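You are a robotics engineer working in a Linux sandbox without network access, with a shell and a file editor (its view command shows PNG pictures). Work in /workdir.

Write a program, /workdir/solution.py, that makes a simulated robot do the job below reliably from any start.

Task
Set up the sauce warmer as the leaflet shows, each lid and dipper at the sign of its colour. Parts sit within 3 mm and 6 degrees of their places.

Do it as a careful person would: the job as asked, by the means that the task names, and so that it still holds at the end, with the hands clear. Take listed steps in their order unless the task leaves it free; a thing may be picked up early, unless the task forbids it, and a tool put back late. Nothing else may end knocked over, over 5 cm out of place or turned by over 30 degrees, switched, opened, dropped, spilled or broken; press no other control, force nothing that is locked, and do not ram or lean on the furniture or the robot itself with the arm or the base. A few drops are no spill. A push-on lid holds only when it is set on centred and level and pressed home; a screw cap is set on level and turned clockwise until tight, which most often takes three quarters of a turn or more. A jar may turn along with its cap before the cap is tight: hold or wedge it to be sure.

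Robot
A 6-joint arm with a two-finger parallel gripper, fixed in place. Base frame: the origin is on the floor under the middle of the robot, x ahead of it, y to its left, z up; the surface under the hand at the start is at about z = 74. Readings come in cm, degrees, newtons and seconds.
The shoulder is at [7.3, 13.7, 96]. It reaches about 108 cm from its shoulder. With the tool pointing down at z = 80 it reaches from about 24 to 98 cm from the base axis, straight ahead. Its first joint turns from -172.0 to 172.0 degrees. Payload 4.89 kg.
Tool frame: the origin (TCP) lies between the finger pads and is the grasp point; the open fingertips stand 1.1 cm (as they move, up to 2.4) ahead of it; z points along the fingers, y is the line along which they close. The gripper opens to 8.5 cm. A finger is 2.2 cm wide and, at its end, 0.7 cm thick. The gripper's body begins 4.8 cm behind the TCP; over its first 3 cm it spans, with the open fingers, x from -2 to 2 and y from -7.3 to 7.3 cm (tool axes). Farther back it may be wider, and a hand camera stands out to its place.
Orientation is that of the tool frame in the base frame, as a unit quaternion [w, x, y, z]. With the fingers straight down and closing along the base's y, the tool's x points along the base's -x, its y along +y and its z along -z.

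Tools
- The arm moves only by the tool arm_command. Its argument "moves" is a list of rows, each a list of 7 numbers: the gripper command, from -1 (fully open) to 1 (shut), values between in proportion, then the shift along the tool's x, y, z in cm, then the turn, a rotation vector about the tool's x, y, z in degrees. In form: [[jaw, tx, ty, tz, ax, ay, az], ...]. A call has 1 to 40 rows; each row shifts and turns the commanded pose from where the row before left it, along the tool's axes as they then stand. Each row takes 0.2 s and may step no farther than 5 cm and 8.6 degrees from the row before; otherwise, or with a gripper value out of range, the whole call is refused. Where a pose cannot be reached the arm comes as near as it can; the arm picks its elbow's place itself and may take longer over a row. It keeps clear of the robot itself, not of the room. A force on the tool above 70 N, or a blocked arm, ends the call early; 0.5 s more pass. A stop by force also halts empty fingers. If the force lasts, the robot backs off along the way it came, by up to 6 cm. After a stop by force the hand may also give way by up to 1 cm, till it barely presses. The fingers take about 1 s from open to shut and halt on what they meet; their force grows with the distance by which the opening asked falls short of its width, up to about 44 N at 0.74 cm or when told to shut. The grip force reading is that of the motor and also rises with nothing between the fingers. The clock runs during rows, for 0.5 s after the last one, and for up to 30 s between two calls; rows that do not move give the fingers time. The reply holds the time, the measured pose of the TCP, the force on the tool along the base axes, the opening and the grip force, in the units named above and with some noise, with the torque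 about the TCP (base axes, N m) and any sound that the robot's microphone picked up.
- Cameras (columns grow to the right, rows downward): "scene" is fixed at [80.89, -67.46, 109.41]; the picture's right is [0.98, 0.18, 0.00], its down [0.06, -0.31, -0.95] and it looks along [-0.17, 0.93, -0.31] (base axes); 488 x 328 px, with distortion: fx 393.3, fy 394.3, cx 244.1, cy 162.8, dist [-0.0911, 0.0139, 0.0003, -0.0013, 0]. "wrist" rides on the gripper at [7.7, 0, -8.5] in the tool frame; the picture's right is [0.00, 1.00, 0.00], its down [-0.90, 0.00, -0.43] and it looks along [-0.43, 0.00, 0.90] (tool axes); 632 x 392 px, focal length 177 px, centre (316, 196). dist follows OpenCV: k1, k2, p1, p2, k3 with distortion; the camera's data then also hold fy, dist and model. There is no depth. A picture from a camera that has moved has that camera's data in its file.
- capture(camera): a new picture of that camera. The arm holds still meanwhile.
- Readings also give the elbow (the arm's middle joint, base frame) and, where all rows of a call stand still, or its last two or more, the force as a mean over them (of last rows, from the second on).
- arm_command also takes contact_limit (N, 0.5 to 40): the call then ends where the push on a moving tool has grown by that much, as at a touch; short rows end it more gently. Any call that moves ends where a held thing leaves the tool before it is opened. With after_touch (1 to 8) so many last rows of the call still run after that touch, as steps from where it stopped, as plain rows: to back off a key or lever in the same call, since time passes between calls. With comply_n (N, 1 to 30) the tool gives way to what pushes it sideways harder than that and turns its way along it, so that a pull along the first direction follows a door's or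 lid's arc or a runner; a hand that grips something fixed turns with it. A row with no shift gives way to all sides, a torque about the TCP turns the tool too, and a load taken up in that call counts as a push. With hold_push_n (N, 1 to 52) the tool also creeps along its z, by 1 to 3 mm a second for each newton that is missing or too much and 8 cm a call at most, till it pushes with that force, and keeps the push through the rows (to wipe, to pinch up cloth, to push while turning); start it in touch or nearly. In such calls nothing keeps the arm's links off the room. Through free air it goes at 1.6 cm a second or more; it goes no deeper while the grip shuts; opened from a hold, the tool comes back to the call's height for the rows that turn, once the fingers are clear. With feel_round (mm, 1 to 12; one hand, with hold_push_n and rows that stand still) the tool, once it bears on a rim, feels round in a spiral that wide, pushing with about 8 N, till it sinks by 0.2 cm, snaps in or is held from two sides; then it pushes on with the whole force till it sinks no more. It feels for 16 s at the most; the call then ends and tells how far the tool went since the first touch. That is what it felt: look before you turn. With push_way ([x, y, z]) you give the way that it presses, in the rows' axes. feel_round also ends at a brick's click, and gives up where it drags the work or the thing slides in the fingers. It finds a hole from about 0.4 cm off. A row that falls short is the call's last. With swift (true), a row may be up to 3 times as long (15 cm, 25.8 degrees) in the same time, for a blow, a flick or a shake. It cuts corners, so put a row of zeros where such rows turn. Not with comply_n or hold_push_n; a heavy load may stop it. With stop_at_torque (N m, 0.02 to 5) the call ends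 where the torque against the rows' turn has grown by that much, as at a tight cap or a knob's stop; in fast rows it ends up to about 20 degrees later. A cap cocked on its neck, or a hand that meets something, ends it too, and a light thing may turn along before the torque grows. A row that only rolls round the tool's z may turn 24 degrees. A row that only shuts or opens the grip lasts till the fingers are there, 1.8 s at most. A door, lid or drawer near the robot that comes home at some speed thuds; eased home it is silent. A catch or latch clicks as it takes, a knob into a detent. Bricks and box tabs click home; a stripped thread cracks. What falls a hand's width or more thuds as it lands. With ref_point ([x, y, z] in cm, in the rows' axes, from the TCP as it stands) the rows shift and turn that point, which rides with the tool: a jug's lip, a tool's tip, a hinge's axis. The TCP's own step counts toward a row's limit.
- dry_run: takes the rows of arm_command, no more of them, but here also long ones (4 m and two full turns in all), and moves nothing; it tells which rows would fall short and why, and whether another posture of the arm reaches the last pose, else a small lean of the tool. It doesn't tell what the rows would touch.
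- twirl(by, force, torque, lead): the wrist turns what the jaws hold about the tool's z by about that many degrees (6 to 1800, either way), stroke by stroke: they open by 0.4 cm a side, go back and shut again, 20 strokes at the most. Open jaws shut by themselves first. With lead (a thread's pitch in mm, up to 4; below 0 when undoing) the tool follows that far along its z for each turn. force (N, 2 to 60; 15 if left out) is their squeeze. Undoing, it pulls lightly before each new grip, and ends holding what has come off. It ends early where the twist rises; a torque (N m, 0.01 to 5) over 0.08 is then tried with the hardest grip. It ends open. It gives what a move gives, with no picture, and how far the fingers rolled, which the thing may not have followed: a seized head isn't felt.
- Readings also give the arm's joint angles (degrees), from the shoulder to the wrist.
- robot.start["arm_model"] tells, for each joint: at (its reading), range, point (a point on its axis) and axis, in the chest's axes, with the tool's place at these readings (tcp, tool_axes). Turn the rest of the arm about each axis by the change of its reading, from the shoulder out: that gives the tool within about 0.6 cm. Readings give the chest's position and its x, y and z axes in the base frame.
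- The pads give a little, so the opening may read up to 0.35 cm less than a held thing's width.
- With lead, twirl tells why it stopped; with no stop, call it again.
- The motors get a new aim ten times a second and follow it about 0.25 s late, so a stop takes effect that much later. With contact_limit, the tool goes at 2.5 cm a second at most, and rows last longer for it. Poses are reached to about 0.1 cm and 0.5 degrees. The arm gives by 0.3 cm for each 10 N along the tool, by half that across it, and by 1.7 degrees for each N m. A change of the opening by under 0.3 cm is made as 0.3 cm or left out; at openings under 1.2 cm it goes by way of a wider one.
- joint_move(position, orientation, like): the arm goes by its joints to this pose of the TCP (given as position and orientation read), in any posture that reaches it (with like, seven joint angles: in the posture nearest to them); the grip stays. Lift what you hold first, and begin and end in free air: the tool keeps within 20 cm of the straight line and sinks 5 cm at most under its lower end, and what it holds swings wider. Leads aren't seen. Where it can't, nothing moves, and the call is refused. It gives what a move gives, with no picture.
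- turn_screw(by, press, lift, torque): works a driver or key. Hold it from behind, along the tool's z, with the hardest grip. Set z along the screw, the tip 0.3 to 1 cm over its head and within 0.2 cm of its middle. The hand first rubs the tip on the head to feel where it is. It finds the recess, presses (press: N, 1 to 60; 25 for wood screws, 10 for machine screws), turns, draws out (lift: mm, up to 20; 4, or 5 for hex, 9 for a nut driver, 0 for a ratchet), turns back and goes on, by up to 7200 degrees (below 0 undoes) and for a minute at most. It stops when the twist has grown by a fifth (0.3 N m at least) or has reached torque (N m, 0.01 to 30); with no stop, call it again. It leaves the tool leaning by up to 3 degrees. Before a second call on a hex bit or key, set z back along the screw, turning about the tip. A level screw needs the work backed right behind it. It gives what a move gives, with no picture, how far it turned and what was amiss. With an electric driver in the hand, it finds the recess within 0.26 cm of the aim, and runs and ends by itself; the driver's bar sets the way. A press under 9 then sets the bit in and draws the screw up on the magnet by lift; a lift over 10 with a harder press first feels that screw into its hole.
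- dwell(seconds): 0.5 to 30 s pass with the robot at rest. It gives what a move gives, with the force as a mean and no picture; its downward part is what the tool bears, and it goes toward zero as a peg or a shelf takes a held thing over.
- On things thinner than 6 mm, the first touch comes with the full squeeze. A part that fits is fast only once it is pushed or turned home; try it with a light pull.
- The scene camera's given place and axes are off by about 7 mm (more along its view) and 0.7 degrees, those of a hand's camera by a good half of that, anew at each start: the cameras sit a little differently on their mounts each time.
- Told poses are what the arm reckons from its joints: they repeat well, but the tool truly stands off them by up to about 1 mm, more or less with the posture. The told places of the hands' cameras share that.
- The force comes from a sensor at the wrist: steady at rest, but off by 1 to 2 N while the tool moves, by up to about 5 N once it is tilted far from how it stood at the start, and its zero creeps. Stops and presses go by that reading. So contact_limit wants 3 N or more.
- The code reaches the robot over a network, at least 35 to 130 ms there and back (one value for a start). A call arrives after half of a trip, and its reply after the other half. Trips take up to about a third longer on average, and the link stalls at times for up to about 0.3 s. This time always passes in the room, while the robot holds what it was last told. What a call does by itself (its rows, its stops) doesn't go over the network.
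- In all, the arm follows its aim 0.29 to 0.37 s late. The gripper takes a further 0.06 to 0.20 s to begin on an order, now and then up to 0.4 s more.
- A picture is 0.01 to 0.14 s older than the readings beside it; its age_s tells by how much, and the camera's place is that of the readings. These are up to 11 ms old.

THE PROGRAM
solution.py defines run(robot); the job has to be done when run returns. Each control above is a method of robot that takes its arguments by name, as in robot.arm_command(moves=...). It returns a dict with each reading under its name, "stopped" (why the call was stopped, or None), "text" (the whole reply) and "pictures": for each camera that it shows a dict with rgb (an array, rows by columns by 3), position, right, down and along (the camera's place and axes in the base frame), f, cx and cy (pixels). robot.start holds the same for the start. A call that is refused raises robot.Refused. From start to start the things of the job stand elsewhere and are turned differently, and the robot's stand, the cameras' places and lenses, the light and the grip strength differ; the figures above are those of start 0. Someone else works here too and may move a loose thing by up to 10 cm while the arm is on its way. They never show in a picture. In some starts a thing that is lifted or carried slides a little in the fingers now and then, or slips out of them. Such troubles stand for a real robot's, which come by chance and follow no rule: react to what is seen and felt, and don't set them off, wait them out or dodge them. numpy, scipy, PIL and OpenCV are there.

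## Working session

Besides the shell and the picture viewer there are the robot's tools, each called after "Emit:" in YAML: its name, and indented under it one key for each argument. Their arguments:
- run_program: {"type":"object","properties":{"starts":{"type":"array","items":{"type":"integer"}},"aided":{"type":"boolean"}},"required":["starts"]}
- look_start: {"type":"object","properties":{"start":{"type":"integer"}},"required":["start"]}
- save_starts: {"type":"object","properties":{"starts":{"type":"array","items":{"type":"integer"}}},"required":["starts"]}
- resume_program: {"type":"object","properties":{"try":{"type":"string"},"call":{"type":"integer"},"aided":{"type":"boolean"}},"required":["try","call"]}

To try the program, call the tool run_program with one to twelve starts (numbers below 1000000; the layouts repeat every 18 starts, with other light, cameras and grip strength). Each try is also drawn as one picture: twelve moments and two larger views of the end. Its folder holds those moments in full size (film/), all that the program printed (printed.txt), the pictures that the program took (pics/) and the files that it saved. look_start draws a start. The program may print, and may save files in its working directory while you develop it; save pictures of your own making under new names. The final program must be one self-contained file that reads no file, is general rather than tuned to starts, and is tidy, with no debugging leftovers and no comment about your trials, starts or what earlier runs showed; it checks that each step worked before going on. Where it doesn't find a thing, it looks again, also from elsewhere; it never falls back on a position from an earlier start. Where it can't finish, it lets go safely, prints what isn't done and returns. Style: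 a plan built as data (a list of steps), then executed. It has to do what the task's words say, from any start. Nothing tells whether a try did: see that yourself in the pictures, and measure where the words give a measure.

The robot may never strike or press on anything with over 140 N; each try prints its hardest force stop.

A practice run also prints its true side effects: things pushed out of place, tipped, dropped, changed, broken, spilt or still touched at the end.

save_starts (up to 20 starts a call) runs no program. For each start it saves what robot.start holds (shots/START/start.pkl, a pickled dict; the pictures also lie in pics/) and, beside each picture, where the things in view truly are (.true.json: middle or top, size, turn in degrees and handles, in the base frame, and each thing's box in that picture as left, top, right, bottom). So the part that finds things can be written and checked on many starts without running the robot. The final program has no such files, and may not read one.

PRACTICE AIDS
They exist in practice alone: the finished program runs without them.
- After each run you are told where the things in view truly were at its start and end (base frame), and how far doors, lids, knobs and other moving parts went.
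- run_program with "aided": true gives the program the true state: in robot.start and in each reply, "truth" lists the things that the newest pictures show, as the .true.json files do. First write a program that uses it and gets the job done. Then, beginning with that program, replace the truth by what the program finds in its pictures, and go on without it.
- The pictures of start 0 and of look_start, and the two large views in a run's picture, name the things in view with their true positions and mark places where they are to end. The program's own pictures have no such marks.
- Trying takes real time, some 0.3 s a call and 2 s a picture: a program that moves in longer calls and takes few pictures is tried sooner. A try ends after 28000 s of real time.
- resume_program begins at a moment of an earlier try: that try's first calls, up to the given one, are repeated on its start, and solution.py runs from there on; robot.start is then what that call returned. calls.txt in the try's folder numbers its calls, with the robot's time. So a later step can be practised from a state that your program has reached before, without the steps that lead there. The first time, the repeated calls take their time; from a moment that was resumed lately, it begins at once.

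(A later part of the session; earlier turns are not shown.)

```bash
cd /workdir && cat src/a_geometry.py src/b_parts.py src/c_gripper.py
```

```text
"""Sets up the sauce warmer as its leaflet shows.

Every part is found by fitting a model of its edges to pictures of the hand camera. A grasp is
chosen that is clear of all other things both where the part lies and where it goes. The part is
looked at again in the hand, lowered into its seat by touch, and checked there.

Units are cm, degrees and newtons. A pose is a 4 x 4 matrix, in the robot's base frame unless
its name or comment says otherwise.
"""
import functools
import itertools
from dataclasses import dataclass, field

import cv2
import numpy as np
from scipy import ndimage
from scipy.spatial.transform import Rotation


# ---------------------------------------------------------------------------------- geometry

X, Y, Z = np.eye(3)


def shift(*offset):
    pose = np.eye(4)
    pose[:3, 3] = np.ravel(offset)
    return pose


def spin(vector):
    """The turn about a vector by its length in degrees."""
    pose = np.eye(4)
    pose[:3, :3] = cv2.Rodrigues(np.radians(np.asarray(vector, float)))[0]
    return pose


def spin_of(pose):
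    return Rotation.from_matrix(pose[:3, :3]).as_rotvec(degrees=True)


def inverse(pose):
    return np.linalg.inv(pose)


def moved(pose, points):
    return np.asarray(points) @ pose[:3, :3].T + pose[:3, 3]


def norm(vectors):
    return np.linalg.norm(vectors, axis=-1)


def unit(vectors):
    return vectors / np.maximum(norm(vectors), 1e-9)[..., None]


def cross(a, b):
    """The cross product of two single vectors (much quicker than numpy's for these)."""
    return np.array([a[1] * b[2] - a[2] * b[1], a[2] * b[0] - a[0] * b[2], a[0] * b[1] - a[1] * b[0]])


def angle_between(a, b):
    return np.degrees(np.arccos(np.clip(unit(a) @ unit(b), -1, 1)))


def swing(a, b):
    """The shortest turn that takes direction a to direction b, as a vector."""
    return unit(cross(a, b)) * angle_between(a, b)


def nudged(pose, offset=(0, 0, 0), turn=(0, 0, 0), about=None):
    """The pose turned about a point (its own origin if none) and shifted, along the base axes."""
    about = pose[:3, 3] if about is None else about
    return shift(about + offset) @ spin(turn) @ shift(-about) @ pose


def heading(pose):
    return np.degrees(np.arctan2(pose[1, 0], pose[0, 0]))


def wrapped(degrees):
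    return (degrees + 180) % 360 - 180


def gap(pose, goal):
    """How far two poses lie apart, in cm and in degrees."""
    return norm(pose[:3, 3] - goal[:3, 3]), norm(spin_of(inverse(pose) @ goal))


def spaced(a, b, step):
    """Points about one step apart along a line, without its ends."""
    a, b = np.asarray(a, float), np.asarray(b, float)
    count = max(1, round(float(norm(b - a)) / step))
    return a + np.outer((np.arange(count) + 0.5) / count, b - a)


def ring(count):
    """Level directions, evenly spread."""
    angles = np.linspace(0, 2 * np.pi, count, endpoint=False)
    return np.c_[np.cos(angles), np.sin(angles), 0 * angles]


class Shape:
    """Boxes and upright cylinders with cuts through them, and the edges and colours they show."""

    def __init__(self, step=0.35):
        self.step = step
        self.solids, self.cuts = [], []     # rows of: middle, half size, whether round
        self.drums = []                     # round walls, whose outline moves with the view
        self.points, self.tangents = np.zeros((0, 3)), np.zeros((0, 3))
        self.facing = np.zeros((0, 3))      # the side from which alone an edge shows, if any
        self.patches = {}                   # colour: points on the surface

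    def edge(self, points, tangents, facing):
        self.points = np.vstack([self.points, points])
        self.tangents = np.vstack([self.tangents, np.broadcast_to(tangents, points.shape)])
        self.facing = np.vstack([self.facing, np.broadcast_to(facing, points.shape)])

    def line(self, *corners, facing=0):
        for a, b in itertools.pairwise(np.array(corners, float)):
            self.edge(spaced(a, b, self.step), unit(b - a), facing)

    def rectangle(self, x, y, length, width, z, facing=0):
        self.line(*[(x + i * length / 2, y + j * width / 2, z)
                    for i, j in ((1, 1), (-1, 1), (-1, -1), (1, -1), (1, 1))], facing=facing)

    def circle(self, x, y, radius, z, facing=0):
        out = ring(4 * round(1.6 * radius / self.step))
        self.edge(out * radius + (x, y, z), np.cross(Z, out), facing)

    def box(self, x, y, length, width, low, high, edges="", cut=False):
        (self.cuts if cut else self.solids).append(
            (x, y, (low + high) / 2, length / 2, width / 2, (high - low) / 2 + 0.01 * cut, 0))
        for z, facing in self.levels(low, high, edges):
            self.rectangle(x, y, length, width, z, facing)
        if "side" in edges:
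            for i, j in itertools.product((-length / 2, length / 2), (-width / 2, width / 2)):
                self.line((x + i, y + j, low), (x + i, y + j, high))

    def cylinder(self, x, y, radius, low, high, edges="", cut=False):
        (self.cuts if cut else self.solids).append(
            (x, y, (low + high) / 2, radius, radius, (high - low) / 2 + 0.01 * cut, 1))
        for z, facing in self.levels(low, high, edges):
            self.circle(x, y, radius, z, facing)
        if "side" in edges:
            self.drums.append((spaced((x, y, low), (x, y, high), self.step), radius))

    @staticmethod
    def levels(low, high, edges):
        """A sheet shows only the outline of the face that is turned to the eye."""
        named = {"top": [(high, 0)], "foot": [(low, 0)], "sheet": [(high, Z), (low, -Z)]}
        return [level for name in edges.split() for level in named.get(name, [])]

    def paint(self, colour, points):
        self.patches[colour] = np.vstack([self.patches.get(colour, np.zeros((0, 3))), points])

    def edges_from(self, eye):
        """Points and tangents of all edges, hidden or not, for an eye in the shape's frame."""
        shown = ((eye - self.points) * self.facing).sum(1) >= 0
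        points, tangents = [self.points[shown]], [self.tangents[shown]]
        for axis, radius in self.drums:
            to_eye = (eye - axis[0]) * (1, 1, 0)
            cos = radius / max(norm(to_eye), 1e-6)
            if cos < 0.9:
                for side in (-1, 1):
                    out = cos * unit(to_eye) + side * np.sqrt(1 - cos ** 2) * np.cross(Z, unit(to_eye))
                    points.append(axis + radius * out)
                    tangents.append(np.tile(Z, (len(axis), 1)))
        return np.vstack(points), np.vstack(tangents)

    @staticmethod
    def crossings(bodies, starts, ways):
        """How far along each ray it enters and leaves each body."""
        bodies = np.array(bodies)
        at, ways = starts[:, None] - bodies[:, :3], np.where(abs(ways) < 1e-7, 1e-7, ways)[:, None]
        half, is_round = bodies[:, 3:6] * np.sign(ways), bodies[:, 6] > 0
        near, far = (-half - at) / ways, (half - at) / ways
        enter, leave = near.max(-1), far.min(-1)
        a, b = (ways[..., :2] ** 2).sum(-1), (at * ways)[..., :2].sum(-1)
        root = np.sqrt(np.maximum(b * b - a * ((at[..., :2] ** 2).sum(-1) - bodies[:, 3] ** 2), 0))
        return (np.where(is_round, np.maximum(enter, (-b - root) / a), enter),
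                np.where(is_round, np.minimum(leave, (-b + root) / a), leave))

    def hides(self, points, eye):
        """Which points the shape hides from an eye, all in the shape's frame."""
        ways = unit(eye - points)
        enter, leave = self.crossings(self.solids, points, ways)
        enter = np.maximum(enter, 0)
        blocked = (leave - enter > 0.06) & (enter < norm(eye - points)[:, None])
        if self.cuts:
            cut_in, cut_out = self.crossings(self.cuts, points, ways)
            blocked &= ~((cut_in[:, None] < enter[..., None] + 0.05)
                         & (cut_out[:, None] > leave[..., None] - 0.05)).any(-1)
        return blocked.any(-1)

    def distance(self, points):
        """How far points in the shape's frame lie outside it (negative inside)."""
        def nearest(bodies, bore):
            bodies = np.array(bodies)
            at, is_round = points[:, None] - bodies[:, :3], bodies[:, 6] > 0
            x, y, z = np.moveaxis(abs(at) - bodies[:, 3:6], -1, 0)
            x = np.where(is_round, np.hypot(at[..., 0], at[..., 1]) - bodies[:, 3], x)
            over = np.stack([x, np.where(is_round, -np.inf, y), z - bore * is_round])
            return (np.sqrt((np.maximum(over, 0) ** 2).sum(0)) + np.minimum(over.max(0), 0)).min(1)
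        outside = nearest(self.solids, 0)
        return np.maximum(outside, -nearest(self.cuts, 2.0)) if self.cuts else outside

    def outline(self):
        """Points along the rims of all its solids, about 1 cm apart."""
        rims = Shape(step=1.0)
        for x, y, z, a, b, c, is_round in self.solids:
            if is_round:
                rims.cylinder(x, y, a, z - c, z + c, "top foot")
            else:
                rims.box(x, y, 2 * a, 2 * b, z - c, z + c, "top side foot")
        return rims.points

    def bounds(self):
        solids = np.array(self.solids)
        return (solids[:, :3] - solids[:, 3:6]).min(0), (solids[:, :3] + solids[:, 3:6]).max(0)

    def middle(self):
        return np.mean(self.bounds, axis=0)

    def radius(self):
        return norm(self.bounds[1] - self.middle)


# ------------------------------------------------------------------------------------- parts
# A shape's origin is the middle of its foot. The base's x runs along it, its signs are at -y.

BOARD_SIZE = np.array([88.0, 34.0])
BOARD_THICKNESS = 1.0
COLOURS = ("red", "green", "yellow")
PITCH = 9.0                                  # between the three places of the warmer
DECK = 1.8                                   # height of the base's deck
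CANDLE_Y, DIPPER_Y, SIGN_Y = -1.0, 6.4, -7.84
PANEL_X, PANEL_HEIGHT = 14.0, 8.0
PLATE_THICKNESS, RIM_THICKNESS, POT_HEIGHT, LID_PLUG = 0.3, 0.3, 5.2, 0.5


def either_way(*values):
    return sorted({sign * value for value in values for sign in (-1, 1)})


def board_shape():
    shape = Shape(step=1.5)
    shape.box(0, 0, *BOARD_SIZE, -BOARD_THICKNESS, 0, "top")
    shape.paint("wood", [(x, y, 0) for x in range(-43, 44, 2) for y in range(-16, 17, 4)])
    shape.paint("grey", [(x, y, 0) for x in range(-48, 49, 2) for y in range(-18, 19, 4)
                         if abs(x) > 44 or abs(y) > 17])
    return shape


def leaflet_shape():
    shape = Shape(step=0.7)
    shape.box(0, 14.85, 42.0, 29.7, -0.3, 0, "top")
    shape.paint("white", [(x, y, 0) for x in np.linspace(-20, 20, 21) for y in (0.5, 1.5)]
                + [(x, y, 0) for x in either_way(17, 19, 20.5) for y in (3, 5, 7)])
    return shape


def base_shape():
    shape = Shape(step=0.5)
    shape.box(0, 0, 29.87, 17.47, 0, DECK, "top")
    for x in (-PITCH, 0, PITCH):
        for y, inner, top in ((CANDLE_Y, 2.29, 2.4), (DIPPER_Y, 1.89, 2.95)):
            shape.cylinder(x, y, inner + 0.3, DECK, top, "top foot")
            shape.cylinder(x, y, inner, DECK, top, "foot", cut=True)
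            shape.circle(x, y, inner, top - 0.09)
        shape.box(x, SIGN_Y, 5.92, 1.21, DECK, 2.96, "top side foot")
        shape.box(x, SIGN_Y, 5.34, 0.6, DECK, 2.96, cut=True)
        shape.rectangle(x, SIGN_Y, 5.32, 0.57, 2.8)
    for x in (-PANEL_X, PANEL_X):
        shape.box(x, CANDLE_Y, 1.19, 9.68, DECK, 3.97, "top side foot")
        shape.box(x, CANDLE_Y, 0.64, 9.16, DECK, 3.97, cut=True)
        shape.rectangle(x, CANDLE_Y, 0.62, 9.14, 3.8)
    shape.paint("grey", [(x, y, DECK) for x in (-13, -4.5, 4.5, 13) for y in (-6.5, -3, 2, 5, 8)])
    return shape


def candle_shape():
    shape = Shape(step=0.25)
    shape.cylinder(0, 0, 2.17, 0, 2.18, "sheet side")
    shape.paint("white", np.vstack([ring(8) * 1.6, ring(4) * 0.7]) + (0, 0, 2.17))
    return shape


def panel_shape():
    shape = Shape(step=0.3)
    shape.box(0, 0, 0.47, 8.98, 0, PANEL_HEIGHT)
    shape.box(0, 0, 0.47, 3.97, PANEL_HEIGHT, 9.14)
    slits = (-2.4, -0.8, 0.8, 2.4)
    for y in slits:
        shape.box(0, y, 0.5, 0.39, 2.83, 6.35, cut=True)
    for side in (-1, 1):
        x = 0.23 * side
        half = [(x, 4.49, 0), (x, 4.49, 7.98), (x, 1.98, 7.98), (x, 1.98, 9.13)]
        shape.line(*half, *[(x, -y, z) for _, y, z in half[::-1]], half[0])
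        for _, y, z in half:
            shape.edge(np.array([(x, side * y, z) for x in (-0.1, 0.1)]), X, 0)
        for y in slits:
            shape.line((x, y - 0.19, 2.84), (x, y - 0.19, 6.34), (x, y + 0.19, 6.34),
                       (x, y + 0.19, 2.84), (x, y - 0.19, 2.84), facing=side * X)
    shape.paint("grey", [(0, y, 8.0) for y in either_way(2.6, 3.3, 4)] + [(0, y, 9.1) for y in (-1.3, 0, 1.3)])
    return shape


def plate_shape():
    shape = Shape(step=0.45)
    shape.box(0, 0, 30.46, 9.43, 0, PLATE_THICKNESS, "sheet")
    for x in (-PITCH, 0, PITCH):
        shape.cylinder(x, 0, 3.7, 0, PLATE_THICKNESS, "sheet", cut=True)
    for x in (-PANEL_X, PANEL_X):
        shape.box(x, 0, 0.65, 4.19, 0, PLATE_THICKNESS, "sheet", cut=True)
    shape.paint("grey", [(x, y, PLATE_THICKNESS) for x in (-13, -4.5, 4.5, 13) for y in (-3.5, 3.5)])
    return shape


def pot_shape():
    shape = Shape(step=0.3)
    shape.cylinder(0, 0, 4.17, POT_HEIGHT - RIM_THICKNESS, POT_HEIGHT - 0.02, "sheet")
    shape.cylinder(0, 0, 3.58, 0, POT_HEIGHT - RIM_THICKNESS, "side")
    shape.cylinder(0, 0, 3.43, 0.15, POT_HEIGHT - 0.02, "top foot", cut=True)
    shape.circle(0, 0, 3.58, 0, facing=-Z)
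    shape.paint("grey", np.vstack([ring(12) * 3.8, ring(4) * 2]) + (0, 0, POT_HEIGHT - 0.05))
    return shape


def lid_shape(colour):
    shape = Shape(step=0.25)
    shape.cylinder(0, 0, 3.25, 0, LID_PLUG)
    shape.cylinder(0, 0, 4.1, LID_PLUG, 0.8, "sheet")
    shape.cylinder(0, 0, 1.06, 0.8, 3.1, "top side foot")
    shape.paint(colour, [(x, y, z) for x, y, _ in ring(4) * 0.6 for z in (1.5, 2.7)])
    shape.paint("grey", ring(12) * 3.5 + (0, 0, 0.8))
    return shape


def dipper_shape(colour):
    """The stem stands on the cup's +y side."""
    shape = Shape(step=0.25)
    shape.cylinder(0, 0, 1.78, 0, 3.0, "top side")
    shape.cylinder(0, 0, 1.62, 0.15, 3.0, cut=True)
    shape.circle(0, 0, 1.78, 0, facing=-Z)
    shape.box(0, 1.5, 0.98, 0.22, 3.05, 10.0, "side")
    shape.box(0, 1.5, 1.48, 1.06, 10.08, 13.92, "top side foot")
    shape.paint(colour, [(x, 1.5, z) for x in (-0.35, 0.35) for z in (10.7, 11.6, 12.5, 13.4)])
    return shape


def sign_shape(colour):
    shape = Shape(step=0.25)
    shape.box(0, 0, 5.14, 0.47, 0, 4.38, "top side foot")
    shape.paint(colour, [(x, 0, z) for x in (-2.2, -1.1, 0, 1.1, 2.2) for z in (3.5, 4.0)])
    return shape


def blocks(*boxes):
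    shape = Shape()
    for box in boxes:
        shape.box(*box)
    return shape


@dataclass(frozen=True, eq=False)
class Grasp:
    """A way to hold a part: the tool's pose in the part's frame."""
    tool: np.ndarray
    width: float
    cost: float
    sidle: float = 0.0      # the fingers come in from this far along the tool's x

    @property
    def opening(self):
        return min(self.width + 1.2, FULL_OPENING)


def grasps(points, closings, width, leans, depths, cost=0.0, sidles=(0.0,)):
    """Grasps from above, leaning about the closing line, with the tips some depth past a point."""
    result = []
    for point, closing, lean, sidle in itertools.product(points, closings, leans, sidles):
        axes = np.eye(4)
        axes[:3, :3] = np.c_[cross(Z, closing), closing, -Z]
        result += [Grasp(shift(point) @ axes @ spin(lean * Y) @ shift(0, 0, depth - fingertip(width)),
                         width, cost + abs(lean) / 50 + 0.7 * rank, sidle)
                   for rank, depth in enumerate(depths)]
    return result


@dataclass(frozen=True, eq=False)
class Kind:
    name: str
    shape: Shape
    symmetry: int           # so many turns about its z leave it the same; 0 if it is round
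    rests: tuple            # how it may stand: (turn, height of its lowest point over the board)
    tumbles: tuple = ()     # the turns in which it may lie after a fall
    grasps: tuple = ()
    stand: Shape = None     # what holds it up at the start
    entry: float = 0.0      # how deep it goes into its seat
    drop: float = 0.0       # how far over its seat the fingers have to let it go

    def equivalents(self, pose):
        """The poses that are the same as one, for all that shows."""
        return [pose @ spin(turn * Z) for turn in range(0, 360, 360 // (self.symmetry or 24))]


def make_kinds():
    on_board, on_table = (0 * X, 0.0), (0 * X, -BOARD_THICKNESS)

    def anywhere(tilt):
        return on_board, on_table, (tilt * X, -BOARD_THICKNESS)
    rolled = [spin_of(spin((94.5 + 6.5 * np.cos(np.radians(roll))) * X) @ spin(roll * Z))
              for roll in range(0, 360, 40)]
    both_x, both_y, bridges = (X, -X), (Y, -Y), either_way(PITCH / 2)
    kinds = [
        Kind("leaflet", leaflet_shape(), 1, ((60 * X, -0.7),), stand=blocks((0, 14, 41.6, 27, -15, -0.3))),
        Kind("base", base_shape(), 1, (on_board,)),
        Kind("plate", plate_shape(), 2, ((0 * X, 1.7),), (0 * X,),
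             grasps([(x, 0, 0.15) for x in bridges], both_x, 1.95, either_way(0, 15), (1.2,)),
             blocks(*[(x, 0, 0.6, 11, -1.7, 0) for x in bridges]), entry=1.2),
        Kind("pot", pot_shape(), 0, anywhere(15), (180 * X, 97 * X),
             grasps([(0, 0, 5.05)], [Y], 8.3, either_way(0, 12, 24), (0.8,), sidles=(-3, 3)),
             entry=4.9, drop=0.9),
        Kind("candle", candle_shape(), 0, anywhere(19), (180 * X, 90 * X),
             grasps([(0, 0, 1.75)], [Y], 4.38, either_way(0, 12, 24, 36, 48, 60), (0.8, 0.45)), entry=0.6),
        *(Kind(f"{colour} lid", lid_shape(colour), 0, anywhere(15), (141 * X, 180 * X),
               grasps([(0, 0, 2.4)], [Y], 2.2, either_way(0, 12, 24, 36, 48), (1.15, 0.7)), entry=0.5)
          for colour in COLOURS),
        *(Kind(f"{colour} sign", sign_shape(colour), 2, (on_board,), (90 * X,),
               grasps([(0, 0, 3.4)], both_x, 5.2, either_way(0, 12, 24, 36, 48), (1.4, 0.9)),
               blocks((0, 0, 6.1, 1.3, 0, 1.25)), entry=1.2)
          for colour in COLOURS),
        *(Kind(f"{colour} dipper", dipper_shape(colour), 1, (on_board, on_table), rolled,
               grasps([(0, 1.5, 12.2)], both_y, 1.2, either_way(0, 15, 30, 45, 60), (1.5,))
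               + grasps([(0, 1.5, 12.2)], both_x, 1.6, either_way(0, 15, 30, 45, 60), (1.5,))
               + grasps([(0, 0, 1.8)], ring(12), 3.6, either_way(60, 75, 90, 105, 120), (0.9,), cost=1),
               entry=1.2)
          for colour in COLOURS),
        Kind("panel", panel_shape(), 2, (on_board,), (90 * Y,),
             grasps([(0, 0, 8.0)], both_x, 0.5, either_way(0, 15, 30, 45), (1.5,))
             + grasps([(0, y, 7.0) for y in either_way(2.8)], both_x, 0.5, either_way(0, 15, 30, 45), (1.5,),
                      cost=1),
             blocks((0, 0, 1.3, 9.9, 0, 1.6)), entry=2.2)]
    return {kind.name: kind for kind in kinds}


# ----------------------------------------------------------------------------------- gripper

FULL_OPENING = 8.5
CAMERA_IN_TOOL = shift(7.65, 0, -8.6) @ spin(-25.46 * Y) @ spin(90 * Z)


def fingertip(opening):
    """How far ahead of the TCP the fingertips stand."""
    return np.sqrt(5.715 ** 2 - (opening / 2 - 0.6) ** 2) - 3.265


def finger_blocks(opening):
    """The fingers, their links and the palm as convex blocks: (outline in y and z, half of x)."""
    y, z = opening / 2, fingertip(opening)
    elbow = (6.4 + 0.17 * y, -6.0 - 0.7 * y)
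    right = [([(y, z), (y + 0.75, z), (y + 0.75, z - 3.8), (y, z - 3.8)], 1.1),
             ([(y + 0.7, z - 0.6), (y + 1.4, z - 0.8), (y + 1.45, z - 4.4), (y + 0.7, z - 4.4)], 1.0),
             ([(y + 0.1, z - 3.9), (y + 1.5, z - 3.8), (y + 1.5, z - 5.0), (1.9, -8.6), (0.6, -7.8),
               (y - 0.1, z - 4.6)], 1.95),
             ([(y + 1.4, z - 4.2), (y + 3.0, z - 4.2), (y + 3.45, z - 4.8), elbow,
               (elbow[0] - 0.6, elbow[1] - 1.2), (3.0, -9.8), (y + 1.4, z - 5.4)], 1.4)]
    left = [([(-a, b) for a, b in outline], half) for outline, half in right]
    palm = [(1.6, -4.9), (3.0, -6.0), (4.3, -9.0), (3.8, -10.5)]
    return right + left + [(palm + [(-a, b) for a, b in palm[::-1]], 1.9)]


@functools.cache
def hand_balls(opening):
    """Small balls all over the gripper, its camera and the wrist: rows of x, y, z and radius."""
    balls = []
    for outline, half in finger_blocks(opening):
        fine = half < 1.2
        step, radius = (0.55, 0.0) if fine else (1.2, 0.2)
        rim = np.vstack([np.vstack([a, spaced(a, b, step)])
                         for a, b in itertools.pairwise(outline + outline[:1])])
        sides = np.linspace(-half, half, 3)
        balls += [(x, y, z, radius) for x in sides for y, z in rim]
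        balls += [(x, *np.mean(outline, axis=0), radius) for x in sides]
    balls += [(0, 0, z, 4.0) for z in (-14, -17, -20)] + [(x, y, -11, 0.8) for x, y, _ in 3.2 * ring(12)]
    balls += [(-4.3, y, z, 1.3) for y in (-0.9, 0.9) for z in (-9.6, -11.4)]
    balls += [(8.4, 0, -10.2, 2.1), (6.5, 0, -11.5, 1.5), (4.5, 0, -12.5, 1.5)]
    return np.array(balls)
```

```bash
cd /workdir && cat src/d_vision.py src/e_search.py
```

```text
# ------------------------------------------------------------------------------------ vision

def ramp(values, zero, one):
    return np.clip((values - zero) / (one - zero), 0, 1)


def sample(image, pixels):
    """Interpolated values of an image at an array of pixels of shape (n, m, 2)."""
    return cv2.remap(image, pixels.astype(np.float32), None, cv2.INTER_LINEAR,
                     borderMode=cv2.BORDER_REPLICATE)


class Mount:
    """How the hand camera truly sits, as a pose in the frame of the camera as it is told."""

    def __init__(self):
        self.pose = np.eye(4)


class View:
    """One picture of the hand camera."""

    def __init__(self, picture, opening, mount):
        self.rgb, self.mount = picture["rgb"], mount
        self.focal, self.centre = picture["f"], np.array([picture["cx"], picture["cy"]]) - 0.5
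        self.told = shift(picture["position"])
        axes = np.c_[picture["right"], picture["down"], picture["along"]]
        self.told[:3, :3] = Rotation.from_matrix(axes).as_matrix()
        self.free = self.mask_gripper(opening)

    def mask_gripper(self, opening):
        mask = np.zeros(self.rgb.shape[:2], np.uint8)
        to_camera = inverse(CAMERA_IN_TOOL @ self.mount.pose)
        for outline, half in finger_blocks(opening):
            corners = moved(to_camera, [(x, y, z) for y, z in outline for x in (-half, half)])
            pixels = corners[:, :2] / np.maximum(corners[:, 2:], 0.5) * self.focal + self.centre
            cv2.fillConvexPoly(mask, cv2.convexHull(np.int32(pixels.round())), 1)
        mask[[0, -1]] = mask[:, [0, -1]] = 1
        return ndimage.distance_transform_edt(mask == 0).astype(np.float32)

    @property
    def camera(self):
        return self.told @ self.mount.pose

    @property
    def eye(self):
        return self.camera[:3, 3]

    def tones(self):
        """The picture, smoothed, with edges in shade about as strong as edges in light."""
        smooth = cv2.GaussianBlur(self.rgb.astype(np.float32), (0, 0), 0.55)
        return np.log(smooth + 0.25 * np.median(smooth))

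    @property
    def hsv(self):
        """Hue, saturation and brightness, without the cast that shows on the grey gripper."""
        gripper = self.rgb[ndimage.binary_erosion(self.free == 0, iterations=8)].mean(0)
        balanced = np.float32(self.rgb * (gripper[1] / gripper / 255))
        return cv2.cvtColor(cv2.GaussianBlur(balanced, (0, 0), 0.7), cv2.COLOR_RGB2HSV)

    def colours(self):
        """For each colour, how well each pixel fits it."""
        hue, strength, light = cv2.split(self.hsv)

        def hued(middle, half):
            return ramp(abs(wrapped(hue - middle)), half + 5, half) * ramp(light, 0.06, 0.12)
        grey = ramp(strength, 0.27, 0.17)
        return {"red": hued(3, 13) * ramp(strength, 0.42, 0.55),
                "green": hued(118, 30) * ramp(strength, 0.22, 0.35),
                "yellow": hued(45, 7) * ramp(strength, 0.52, 0.64),
                "wood": hued(39, 7) * ramp(strength, 0.18, 0.26),
                "grey": grey, "white": grey * ramp(light / np.median(light), 0.9, 1.25)}

    def project(self, points):
        """Pixels and depths of points."""
        local = moved(inverse(self.camera), points)
        depth = np.maximum(local[..., 2], 0.01)
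        return local[..., :2] / depth[..., None] * self.focal + self.centre, depth

    def shows(self, pixels, margin=4):
        """Which pixels lie in the picture and off the gripper."""
        column = np.clip(pixels[..., 0].round(), 0, self.free.shape[1] - 1).astype(int)
        row = np.clip(pixels[..., 1].round(), 0, self.free.shape[0] - 1).astype(int)
        return self.free[row, column] > margin

    def sees(self, points, bodies):
        """Which points are in the picture and not behind any of the (shape, pose) bodies."""
        seen, eye = self.shows(self.project(points)[0]), self.eye
        ways = unit(points - eye)
        for shape, pose in bodies:
            to_body = moved(pose, shape.middle) - eye
            near = seen & (norm(np.cross(ways, to_body)) < shape.radius)
            if near.any():
                to_shape = inverse(pose)
                seen[near] = ~shape.hides(moved(to_shape, points[near]), moved(to_shape, eye))
        return seen

    def edges_of(self, shape, pose, others):
        """The visible edge points of a shape and their tangents, in the shape's frame."""
        points, tangents = shape.edges_from(moved(inverse(pose), self.eye))
        placed = moved(pose, points)
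        keep = norm(np.cross(unit(placed - self.eye), tangents @ pose[:3, :3].T)) > 0.25
        keep &= self.sees(placed, [(shape, pose), *others])
        _, apart = np.unique(self.project(placed[keep])[0] // 1.5 @ (1, 1000), return_index=True)
        return points[keep][apart], tangents[keep][apart]

    def measure(self, points, tangents, reach):
        """Looks across modelled edges for the picture's edges, as far as reach pixels.

        Gives for each point the offset found in pixels, how clear the edge is (0 to 1), and how
        fast the point's pixel crosses the edge when the point shifts along the base axes.
        """
        pixels, depth = self.project(points)
        along = unit(self.project(points + 0.05 * tangents)[0] - pixels)
        across = np.c_[-along[:, 1], along[:, 0]]
        steps = np.arange(-round(2 * reach) - 2, round(2 * reach) + 3) / 2
        lines = pixels[:, None] + steps[:, None] * across[:, None]
        before, middle, after = (sample(self.tones, lines + side * along[:, None])
                                 for side in (-1.2, 0, 1.2))
        profile = (before + middle + after) / 3
        slope = norm(profile[:, 2:] - profile[:, :-2])
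        drift = norm(after - before)[:, 1:-1] / 2.4
        steps = steps[1:-1]
        peak = (slope[:, 1:-1] >= slope[:, 2:]) & (slope[:, 1:-1] > slope[:, :-2])
        clear = ramp(slope, 0.02, 0.1) * ramp(drift / (slope + 1e-6), 0.55, 0.25)
        merit = peak * (clear * np.sqrt(slope) * np.exp(-(steps / reach) ** 2))[:, 1:-1]
        rows, best = np.arange(len(points)), merit.argmax(1) + 1
        a, b, c = (slope[rows, best + k] for k in (-1, 0, 1))
        offset = steps[best] + 0.25 * np.clip((a - c) / np.minimum(a - 2 * b + c, -1e-9), -1, 1)
        rate = np.c_[across * self.focal, -(across * (pixels - self.centre)).sum(1)] / depth[:, None]
        return offset, clear[rows, best] * (merit.max(1) > 0), rate @ self.camera[:3, :3].T


def edge_equations(view, shape, pose, edges, reach):
    """Weighted equations for a small shift and turn of a shape about its middle, from one view."""
    points = moved(pose, edges[0])
    offset, clear, rate = view.measure(points, edges[1] @ pose[:3, :3].T, reach)
    weight = np.sqrt(clear / (1 + (offset / (0.4 * reach)) ** 2))
    rate = rate * weight[:, None]
    arms = points - moved(pose, shape.middle)
    return np.c_[rate, np.radians(np.cross(arms, rate))], offset * weight, points


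FOUND = 0.2


def fit(shape, pose, views, others=(), give=(1, 1, 1, 10, 10, 10), reaches=(4, 3, 2, 1.5, 1.2),
        axes=np.eye(3)):
    """The pose near the given one at which the shape's edges meet those of the pictures.

    give tells how far it may be expected to shift and turn along and about the axes.
    """
    frame = np.kron(np.eye(2), axes)
    stiffness = frame @ np.diag(1 / np.square(give, dtype=float)) @ frame.T
    total = np.zeros(6)
    for reach in reaches:
        edges = [view.edges_of(shape, pose, others) for view in views]
        for _ in range(3):
            matrix, vector = stiffness.copy(), -stiffness @ total
            for view, seen in zip(views, edges):
                if len(seen[0]):
                    rows, offsets, _ = edge_equations(view, shape, pose, seen, reach)
                    matrix += rows.T @ rows / reach
                    vector += rows.T @ offsets / reach
            step = np.linalg.solve(matrix, vector)
            total += step
            pose = nudged(pose, step[:3], step[3:], moved(pose, shape.middle))
    return pose


def match(shape, pose, views, others=()):
    """How well the pictures bear out a shape at a pose (0 to 1), and how much of it they show."""
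    met, count, agreed = 0.0, 0, {colour: [] for colour in shape.patches}
    for view in views:
        points, tangents = view.edges_of(shape, pose, others)
        if len(points):
            offset, clear, _ = view.measure(moved(pose, points), tangents @ pose[:3, :3].T, 1.5)
            met += (clear * ramp(abs(offset), 1.4, 0.6)).sum()
            count += len(points)
        for colour, patch in shape.patches.items():
            patch = moved(pose, patch)
            patch = patch[view.sees(patch, others)]
            if len(patch):
                agreed[colour] += list(sample(view.colours[colour], view.project(patch)[0][None])[0])
    coloured = min((np.mean(values) for values in agreed.values() if values), default=1.0)
    return met / (count + 10) * ramp(coloured, 0.15, 0.65), count / len(shape.points)


def calibrate(mount, shape, pose, views):
    """Finds how the camera sits on the hand from views of one shape; gives the shape's pose."""
    stiffness = np.diag(1 / np.square([3, 3, 3, 1, 1, 10] + [0.5] * 6))
    for reach in (7, 6, 5, 4, 3, 2, 1.5, 1.2, 1.2):
        edges = [view.edges_of(shape, pose, ()) for view in views]
        for _ in range(4):
            matrix, vector = stiffness.copy(), np.zeros(12)
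            for view, seen in zip(views, edges):
                rows, offsets, points = edge_equations(view, shape, pose, seen, reach)
                axes, rate = view.camera[:3, :3], rows[:, :3]
                rows = np.c_[rows, -rate @ axes, -np.radians(np.cross(points - view.eye, rate)) @ axes]
                matrix += rows.T @ rows
                vector += rows.T @ offsets
            step = np.linalg.solve(matrix, vector)
            pose = nudged(pose, step[:3], step[3:6], moved(pose, shape.middle))
            mount.pose = mount.pose @ shift(step[6:9]) @ spin(step[9:])
    return pose


class Sweep:
    """Level slices through a region, each holding the edges and colours that views see there.

    Only what truly lies in a slice falls on the same cells from all views, so sliding a shape's
    level edges over the slices finds it without a first guess.
    """

    def __init__(self, views, frame, low, high, cell=0.25):
        self.views, self.frame, self.cell = views, frame, cell
        x, y = np.meshgrid(*[np.arange(a, b, cell) for a, b in zip(low, high)])
        self.grid, self.slices = np.dstack([x, y, 0 * x]), {}

    def slice(self, level):
        if level not in self.slices:
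            points = np.float32(moved(self.frame, self.grid + 2 * level * self.cell * Z))
            sums, weights = {}, 0.03
            for view in self.views:
                pixels, _ = view.project(points)
                ways = points - view.eye
                nearness = 120 * self.cell * ways[..., 2] / (ways ** 2).sum(-1)
                weight = np.float32(view.shows(pixels) * np.square(nearness ** 2))
                tones = sample(view.tones, pixels)
                dx, dy = (cv2.Sobel(tones, -1, *order, scale=1 / 8) for order in ((1, 0), (0, 1)))
                xx, yy, xy = (np.einsum("ijk,ijk->ij", a, b) for a, b in ((dx, dx), (dy, dy), (dx, dy)))
                layers = {name: sample(image, pixels) for name, image in view.colours.items()}
                layers.update(cos=(xx - yy) / (xx + yy + 0.003), sin=2 * xy / (xx + yy + 0.003))
                for name, layer in layers.items():
                    sums[name] = sums.get(name, 0) + layer * weight
                weights += weight
            self.slices[level] = {name: cv2.GaussianBlur(layer / weights, (0, 0), 0.6)
                                  for name, layer in sums.items()}
        return self.slices[level]

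    def gather(self, name, points, weights, window):
        """For each cell of a window, the weighted mean of a layer at points laid out from it."""
        (top, bottom), (left, right) = window
        total = np.zeros((bottom - top, right - left), np.float32)
        for (x, y, level), weight in zip(np.rint(points / self.cell / (1, 1, 2)).astype(int), weights):
            row, column = max(top + y, 0), max(left + x, 0)
            part = self.slice(level)[name][row:max(bottom + y, 0), column:max(right + x, 0)]
            total[row - top - y:, column - left - x:][:len(part), :part.shape[1]] += float(weight) * part
        return total / len(points)

    def score(self, shape, lie, allowed):
        """The score at each allowed cell for a shape that lies in a given way over it."""
        whole = [(0, size) for size in allowed.shape]
        score = allowed * np.min([self.gather(colour, moved(lie, patch), np.ones(len(patch)), whole)
                                  for colour, patch in shape.patches.items()], axis=0)
        score *= score > 0.2
        if score.any():
            window = [(cells.min(), cells.max() + 1) for cells in np.nonzero(score)]
            eye = moved(inverse(lie), 500 * Z)
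            points, tangents = shape.edges_from(eye)
            tangents = tangents @ lie[:3, :3].T
            keep = np.flatnonzero((abs(tangents[:, 2]) < 0.7) & ~shape.hides(points, eye))
            keep = keep[::len(keep) // 200 + 1]
            points, doubled = moved(lie, points[keep]), 2 * np.arctan2(tangents[keep, 1], tangents[keep, 0])
            score[tuple(slice(*span) for span in window)] *= (
                0.15 - self.gather("cos", points, np.cos(doubled), window)
                - self.gather("sin", points, np.sin(doubled), window))
        return score

    def guesses(self, shape, lies, count, taken=()):
        """The likeliest poses of a shape whose middle is not over a (shape, pose) body in taken."""
        allowed = np.ones(self.grid.shape[:2], bool)
        for body, pose in taken:
            local = moved(inverse(pose) @ self.frame, self.grid)
            if abs(pose[2, 2]) > 0.7:
                allowed &= ((local < body.bounds[0]) | (local > body.bounds[1]))[..., :2].any(-1)
        best, which = np.zeros(allowed.shape, np.float32), np.zeros(allowed.shape, int)
        for index, lie in enumerate(lies):
            score = self.score(shape, lie, allowed)
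            which[score > best] = index
            best = np.maximum(best, score)
        rows, columns = np.nonzero((best == ndimage.maximum_filter(best, 7)) & (best > 0.04))
        around = cv2.dilate(best, np.uint8(abs(np.hypot(*np.mgrid[-5:6, -5:6]) - 4.5) < 0.6))
        order = np.argsort((0.85 * around - best)[rows, columns])[:count]       # peaks before ridges
        return [self.frame @ shift(self.grid[row, column]) @ lies[which[row, column]]
                for row, column in zip(rows[order], columns[order])]


def ways_to_lie(kind, turn, height):
    """Poses of a part at rest, headed every way, with its coloured spot over the origin."""
    shape, pose = kind.shape, spin(turn)
    spot = moved(pose, next(iter(shape.patches.values()))).mean(0)
    points = moved(pose, shape.outline)
    pose = shift(-spot[0], -spot[1], height - points[:, 2].min()) @ pose
    upright = abs(pose[2, 2]) > 0.999
    if kind.symmetry == 0:
        turns = [0] if upright else np.arange(0, 360, 30 if pose[2, 2] > 0.9 else 15)
    else:
        step = min(15, 40 / norm((points - spot)[:, :2]).max())
        turns = np.arange(0, 360 / kind.symmetry if upright else 360, max(step, 3))
    return [spin(angle * Z) @ pose for angle in turns]


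def overlaps(shape, pose, others):
    """Whether a shape's hull reaches well into that of one of the (shape, pose) bodies."""
    def inside(points, body):
        return (np.minimum(points - body.bounds[0], body.bounds[1] - points) > -0.3).all()
    for body, at in others:
        relative = inverse(at) @ pose
        if (body.distance(moved(relative, shape.outline)).min() < -0.25
                or inside(moved(relative, shape.middle), body)):
            return True
    return False


def best_fit(shape, guesses, views, others=(), **options):
    """The best match, and its pose, among the fits from several guesses."""
    poses = [fit(shape, guess, views, others, **options) for guess in guesses]
    return max(((match(shape, pose, views, others)[0], pose) for pose in poses), key=lambda pair: pair[0])


def search(sweep, kind, rests, count, others, stand=None):
    """Up to count parts of a kind that lie in one of the rests, as (match, pose), the best first."""
    candidates = []
    for turn, height in rests:
        for guess in sweep.guesses(kind.shape, ways_to_lie(kind, turn, height), count + 2, others):
            if not overlaps(kind.shape, guess, others):
                hiding = [*others, (stand, guess)] if stand else others
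                candidates.append(best_fit(kind.shape, [guess], sweep.views, hiding,
                                           give=(1, 1, 0.2, 8, 8, 8)))
    found, others = [], list(others)
    for support, pose in sorted(candidates, key=lambda candidate: -candidate[0]):
        if len(found) < count and support > FOUND and not overlaps(kind.shape, pose, others):
            found.append((support, pose))
            others.append((kind.shape, pose))
    return found
```

```bash
cd /workdir && cat src/f_arm.py src/g_world.py src/p_plan.py
```

```text
# --------------------------------------------------------------------------------------- arm

class Trouble(Exception):
    """Something did not go as planned; the step may be tried again."""


def tool_pose(position, yaw, lean=(0, 0, 0)):
    """The tool pointing down, its camera behind it as seen along yaw, then leaned by a turn."""
    return shift(position) @ spin(lean) @ spin(yaw * Z) @ spin(180 * Y)


def yaw_and_lean(pose):
    lean = swing(-Z, pose[:3, 2])
    return heading(spin(-lean) @ pose @ spin(-180 * Y)), lean


def line(start, goal, step=3.0):
    """Poses along a straight move, a step apart at most."""
    offset, turn = goal[:3, 3] - start[:3, 3], spin_of(goal @ inverse(start))
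    count = int(max(norm(offset) / step, norm(turn) / min(7.5, 4 * step))) + 1
    return [nudged(start, offset * k / count, turn * k / count) for k in range(1, count + 1)]


class Links:
    """The arm's inverse kinematics in the posture it starts in: elbow up, wrist outward."""

    def __init__(self, start):
        model = start["arm_model"]
        point, axis = np.array(model["point"]) + start["chest position"], np.array(model["axis"])
        sideways, tcp = axis[1], np.add(model["tcp"], start["chest position"])

        def in_plane(vector):
            return norm(vector - sideways * (vector @ sideways))
        self.shoulder = point[0]
        self.upper, self.fore = in_plane(point[3] - point[1]), in_plane(point[4] - point[3])
        self.offset = (point[5] - point[0]) @ sideways
        self.hand = (tcp - point[5]) @ axis[6]
        self.knuckle = in_plane(tcp - self.hand * axis[6] - point[5])

    def solve(self, pose):
        """For a tool pose: room left to the arm's limits, last joint angle, points along the arm."""
        along = pose[:3, 2]
        wrist = pose[:3, 3] - self.hand * along - self.shoulder
        turn = np.arctan2(wrist[1], wrist[0]) - np.arcsin(min(1, self.offset / np.hypot(*wrist[:2])))
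        out, sideways = np.array([np.cos(turn), np.sin(turn), 0]), np.array([-np.sin(turn), np.cos(turn), 0])
        back = unit(cross(sideways, along))
        joint = wrist + self.knuckle * back
        forearm_end = joint - self.offset * sideways
        span = norm(forearm_end)
        roll = np.degrees(np.arctan2(cross(back, pose[:3, 0]) @ along, back @ pose[:3, 0]))
        room = min(self.upper + self.fore - 1.0 - span, span - 18.0, forearm_end @ out - 5.0,
                   (168 - abs(roll)) / 3, (60 - abs(angle_between(sideways, along) - 90)) / 3)
        foot = (self.upper ** 2 - self.fore ** 2 + span ** 2) / (2 * span)
        elbow = unit(forearm_end) * foot + cross(unit(forearm_end), sideways) * np.sqrt(
            max(self.upper ** 2 - foot ** 2, 0))
        points = [wrist, (wrist + joint) / 2, joint, (joint + forearm_end) / 2,
                  *np.linspace(forearm_end, elbow, 6)]
        return room, roll, np.array(points) + self.shoulder


class Arm:
    """The robot's controls in terms of poses, and its latest readings."""

    def __init__(self, robot):
        self.robot, self.links, self.mount = robot, Links(robot.start), Mount()
        self.jaw = -1.0
        self.note(robot.start)

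    def note(self, reply):
        w, x, y, z = reply["orientation"]
        self.pose = shift(reply["position"])
        self.pose[:3, :3] = Rotation.from_quat([x, y, z, w]).as_matrix()
        self.opening, self.force = reply["gripper_width"], np.array(reply["ft_force"])
        self.stopped = reply["stopped"]

    def rows(self, poses):
        steps = [inverse(a) @ b for a, b in itertools.pairwise([self.pose, *poses])]
        return [[self.jaw, *step[:3, 3].tolist(), *spin_of(step).tolist()] for step in steps]

    def can_follow(self, poses):
        return "fall short" not in self.robot.dry_run(moves=self.rows(poses))["text"]

    def follow(self, poses, **options):
        """Goes through poses that lie a row apart. Tells whether it got through without a stop."""
        rows = self.rows(poses)
        for first in range(0, len(rows), 40):
            self.note(self.robot.arm_command(moves=rows[first:first + 40], **options))
            if self.stopped:
                return False
        return True

    def set_opening(self, opening):
        self.jaw = float(np.clip(1 - 2 * opening / FULL_OPENING, -1, 1))
        self.follow([self.pose, self.pose])

    def look(self):
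        picture = self.robot.capture(camera="wrist")["pictures"]["wrist"]
        return View(picture, self.opening, self.mount)


# ---------------------------------------------------------------------------------- planning

AMPLE = 3.0         # clearances beyond this are not told apart
BACK_OFF = 6.0      # from here, along its axis, the tool goes straight in to a grasp
HOVER = 1.0         # a part is lined up this far over the mouth of its seat
LINK_RADIUS = 6.0


@dataclass(eq=False)
class Thing:
    kind: Kind
    pose: np.ndarray
    place: np.ndarray = None        # where it sits in the frame of the warmer's base, once it does

    @property
    def middle(self):
        return moved(self.pose, self.kind.shape.middle)


@dataclass(frozen=True, eq=False)
class Transfer:
    """A part's pose and its goal, each turned as suits the grasp."""
    cost: float
    thing: Thing
    grasp: Grasp
    source: np.ndarray
    goal: np.ndarray


def raised(pose, by):
    return shift(0, 0, by) @ pose


def way_in(tool, grasp):
    """The corners of the tool's way to a grasp."""
    beside = tool @ shift(grasp.sidle, 0, 0)
    return [beside @ shift(0, 0, -BACK_OFF), beside, tool]


def clearance(balls, bodies):
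    """The least distance from balls (rows of x, y, z, radius) to (shape, pose) bodies."""
    least = AMPLE
    low, high = (balls[:, :3] - balls[:, 3:]).min(0), (balls[:, :3] + balls[:, 3:]).max(0)
    for shape, pose in bodies:
        middle = moved(pose, shape.middle)
        if norm(middle - np.clip(middle, low, high)) < shape.radius + least:
            local = (balls[:, :3] - pose[:3, 3]) @ pose[:3, :3]
            near = np.maximum(shape.bounds[0] - local, local - shape.bounds[1]).max(1) < least + balls[:, 3]
            if near.any():
                least = min(least, (shape.distance(local[near]) - balls[near, 3]).min())
    return least


def placed(balls, poses):
    return np.vstack([np.c_[moved(pose, balls[:, :3]), balls[:, 3]] for pose in poses])


class World:
    """What stands where, and the grasps and routes that keep clear of it."""

    def __init__(self, links):
        self.links, self.board, self.things, self.stands = links, None, [], []
        self.furniture = [(blocks((0, 0, 34, 27, 0, 80), (6, 0, 17, 17, 80, 104)), np.eye(4))]

    def bodies(self, *but):
        return [(thing.kind.shape, thing.pose) for thing in self.things if thing not in but] + self.stands

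    def obstacles(self, *but):
        return self.bodies(*but) + self.furniture

    def hand_clearance(self, poses, opening, bodies, load=None):
        """The clearance of the hand, of a (shape, pose) load in it and of the arm at tool poses."""
        solved = [self.links.solve(pose) for pose in poses]
        if min(room for room, _, _ in solved) < 0:
            return -1.0
        balls = hand_balls(round(opening, 1))
        if load:
            balls = np.vstack([balls, np.insert(moved(load[1], load[0].outline), 3, 0.1, axis=1)])
        links = np.insert(np.vstack([points for _, _, points in solved]), 3, LINK_RADIUS, axis=1)
        return min(clearance(placed(balls, poses), bodies), clearance(links, bodies[:-1]))

    def cheapest(self, poses, grasp, clear, near, limit):
        """(cost, pose) for the pose of a part at which a grasp is best, or None."""
        roll_now, ranked, best = self.links.solve(near)[1], [], None
        for pose in poses:
            tool = pose @ grasp.tool
            room, roll, _ = self.links.solve(tool)
            lean = angle_between(tool[:3, 2], -Z)
            if room > 0 and lean < 70:
                ranked.append((lean / 50 + ramp(room, 4, 0) + abs(roll - roll_now) / 500, pose))
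        for cost, pose in sorted(ranked, key=lambda pair: pair[0]):
            if cost >= limit:
                break
            room = clear(pose)
            cost += 5 * ramp(room, 1.3, 0) ** 2
            if room > 0.12 and cost < limit:
                limit, best = cost, (cost, pose)
        return best

    def pick_clearance(self, thing, grasp, pose):
        tool, own = pose @ grasp.tool, [(thing.kind.shape, pose)]
        far, beside, _ = way_in(tool, grasp)
        way = [tool, beside, beside @ shift(0, 0, -2), beside @ shift(0, 0, -4), far]
        if clearance(placed(hand_balls(round(grasp.opening, 1)), way), own) < min(
                0.15, (grasp.opening - grasp.width) / 4):
            return -1.0
        way += [raised(start, by) for start in (far, tool) for by in (3, 7)]
        return self.hand_clearance(way, grasp.opening, self.obstacles(thing))

    def place_clearance(self, thing, grasp, goal):
        tool = raised(goal @ grasp.tool, thing.kind.drop)
        way = [tool @ shift(0, 0, -by) for by in (0, 2, 4, BACK_OFF)] + [raised(tool, by) for by in (2, 5, 9)]
        allowance = 1.0 if thing.kind.drop else 0.0     # these fingertips end just over the plate
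        return min(self.hand_clearance(way[:1], grasp.opening, self.obstacles(thing)) * (1 + 5 * allowance),
                   self.hand_clearance(way[1:], grasp.opening, self.obstacles(thing)))

    def best_goal(self, thing, grasp, goals, near, limit=np.inf):
        return self.cheapest(goals, grasp, functools.partial(self.place_clearance, thing, grasp), near, limit)

    def transfer(self, thing, goals, near, tried=()):
        """The best way to take a part to one of some poses, or None; tried grasps come last."""
        best, limit, sources = None, np.inf, thing.kind.equivalents(thing.pose)
        costs = {grasp: grasp.cost + 1.5 * tried.count(grasp) for grasp in thing.kind.grasps}
        for grasp, cost in sorted(costs.items(), key=lambda pair: pair[1]):
            pick = cost < limit and self.cheapest(
                sources, grasp, functools.partial(self.pick_clearance, thing, grasp), near, limit - cost)
            put = pick and self.best_goal(thing, grasp, goals, pick[1] @ grasp.tool, limit - cost - pick[0])
            if put:
                limit = cost + pick[0] + put[0]
                best = Transfer(limit, thing, grasp, pick[1], put[1])
        return best

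    def free_spots(self, thing):
        """Places on the board with room round them, those in easy reach first."""
        spots, bodies = [], self.bodies(thing)
        for x, y in itertools.product(range(-36, 37, 3), range(-11, 12, 3)):
            spot = self.board @ shift(x, y, 0)
            room = min(11, *(shape.distance(moved(inverse(pose), [spot[:3, 3] + Z]))[0]
                             for shape, pose in bodies))
            reach = norm((spot[:3, 3] - self.links.shoulder)[:2])
            spots.append((abs(reach - 60) / 8 + abs(y) / 8 - room, spot))
        chosen = []
        for _, spot in sorted(spots, key=lambda pair: pair[0]):
            if len(chosen) < 3 and all(gap(spot, other)[0] > 10 for other in chosen):
                chosen.append(spot)
        return chosen

    def resting_poses(self, thing, turn, spot):
        """Poses, headed every way, in which a part can lie at a spot without touching anything."""
        shape, pose = thing.kind.shape, spin(turn)
        pose = shift(-moved(pose, shape.middle) * (1, 1, 0) - moved(pose, shape.outline)[:, 2].min() * Z) @ pose
        poses = [spot @ spin(yaw * Z) @ pose for yaw in range(0, 360, 20)]
        return [pose for pose in poses
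                if clearance(np.insert(moved(pose, shape.outline), 3, 0, axis=1), self.bodies(thing)) > 1.5
                and (abs(moved(inverse(self.board) @ pose, shape.outline)[:, :2]) < BOARD_SIZE / 2 - 1).all()]

    def detour(self, thing, near, tried=()):
        """A transfer to a free spot, where a part stands more upright or is easier to stand up."""
        kind, tilt = thing.kind, angle_between(thing.pose[:3, 2], Z)
        for spot in self.free_spots(thing):
            for turn in [0 * X] + [turn for turn in kind.tumbles if 0 < norm(turn) < tilt - 45]:
                transfer = self.transfer(thing, self.resting_poses(thing, turn, spot), near, tried)
                if transfer:
                    return transfer
            upright, pose = self.resting_poses(thing, 0 * X, spot), thing.pose
            goals = []
            for goal in self.resting_poses(thing, spin_of(inverse(self.board) @ pose), spot)[::2]:
                thing.pose = goal
                onward = self.transfer(thing, upright[::2], near)
                goals += [(onward.cost, goal)] if onward else []
            thing.pose = pose
            for slack in (0.5, np.inf):
                transfer = goals and self.transfer(
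                    thing, [goal for cost, goal in goals if cost < min(goals, key=lambda g: g[0])[0] + slack],
                    near, tried)
                if transfer:
                    return transfer
        return None

    def traverse(self, start, goal, curved):
        """Poses a row apart; the wrist turns the way in which its last joint has room."""
        ends = np.array([start[:3, 3], goal[:3, 3]]) - self.links.shoulder
        bearings, radii = np.degrees(np.arctan2(ends[:, 1], ends[:, 0])), norm(ends[:, :2])
        (yaw, lean), (last_yaw, last_lean) = yaw_and_lean(start), yaw_and_lean(goal)
        turn = bearings[1] - bearings[0] - (self.links.solve(goal)[1] - self.links.solve(start)[1])
        turn += wrapped(last_yaw - yaw - turn)
        length = norm(ends[1] - ends[0]) * (1.3 if curved else 1)
        count = int(max(length / 3.5, (abs(turn) + norm(last_lean - lean)) / 7.5)) + 1
        poses = []
        for part in np.arange(1, count + 1) / count:
            mix = np.array([1 - part, part])
            at = moved(spin(mix @ bearings * Z), (mix @ radii, 0, mix @ ends[:, 2])) if curved else mix @ ends
            poses.append(tool_pose(at + self.links.shoulder, yaw + part * turn, mix @ [lean, last_lean]))
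        return poses

    def route(self, start, goal, opening, bodies, load=None):
        """Poses that lead up, across and down to a goal, as low as is clear; or None."""
        margin, floor = 1.5 if load else 2.5, max(start[2, 3], goal[2, 3])
        for height, curved in itertools.product(floor + np.arange(0, 36, 2.5), (False, True)):
            first, last = (raised(pose, height - pose[2, 3]) for pose in (start, goal))
            across = self.traverse(first, last, curved)
            if all(self.hand_clearance(across[k::4], opening, bodies, load) > margin
                   for k in range(min(4, len(across)))):
                return [*line(start, first), first, *across, last, *line(last, goal), goal]
        return None


# -------------------------------------------------------------------------------------- plan

@dataclass(frozen=True, eq=False)
class Step:
    """One part to put in its place, given in the frame of the warmer's base."""
    name: str
    kind: str
    place: np.ndarray
    onto: tuple = ()        # the steps whose parts carry this one; without any, the base does


def make_plan():
    """The leaflet's steps. Seen from the signs, its colours run yellow, green, red."""
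    places = (("left", -PITCH, "yellow"), ("middle", 0, "green"), ("right", PITCH, "red"))
    plate_top = DECK + PANEL_HEIGHT + PLATE_THICKNESS
    pot_top = plate_top + RIM_THICKNESS
    return [
        *(Step(f"{side} candle", "candle", shift(x, CANDLE_Y, DECK)) for side, x, _ in places),
        Step("left panel", "panel", shift(-PANEL_X, CANDLE_Y, DECK)),
        Step("right panel", "panel", shift(PANEL_X, CANDLE_Y, DECK)),
        Step("top plate", "plate", shift(0, CANDLE_Y, DECK + PANEL_HEIGHT), ("left panel", "right panel")),
        *(Step(f"{side} pot", "pot", shift(x, CANDLE_Y, pot_top - POT_HEIGHT), ("top plate",))
          for side, x, _ in places),
        *(Step(f"{colour} lid", f"{colour} lid", shift(x, CANDLE_Y, pot_top - LID_PLUG), (f"{side} pot",))
          for side, x, colour in places),
        *(Step(f"{colour} dipper", f"{colour} dipper", shift(x, DIPPER_Y, DECK)) for _, x, colour in places),
        *(Step(f"{colour} sign", f"{colour} sign", shift(x, SIGN_Y, DECK)) for _, x, colour in places)]
```

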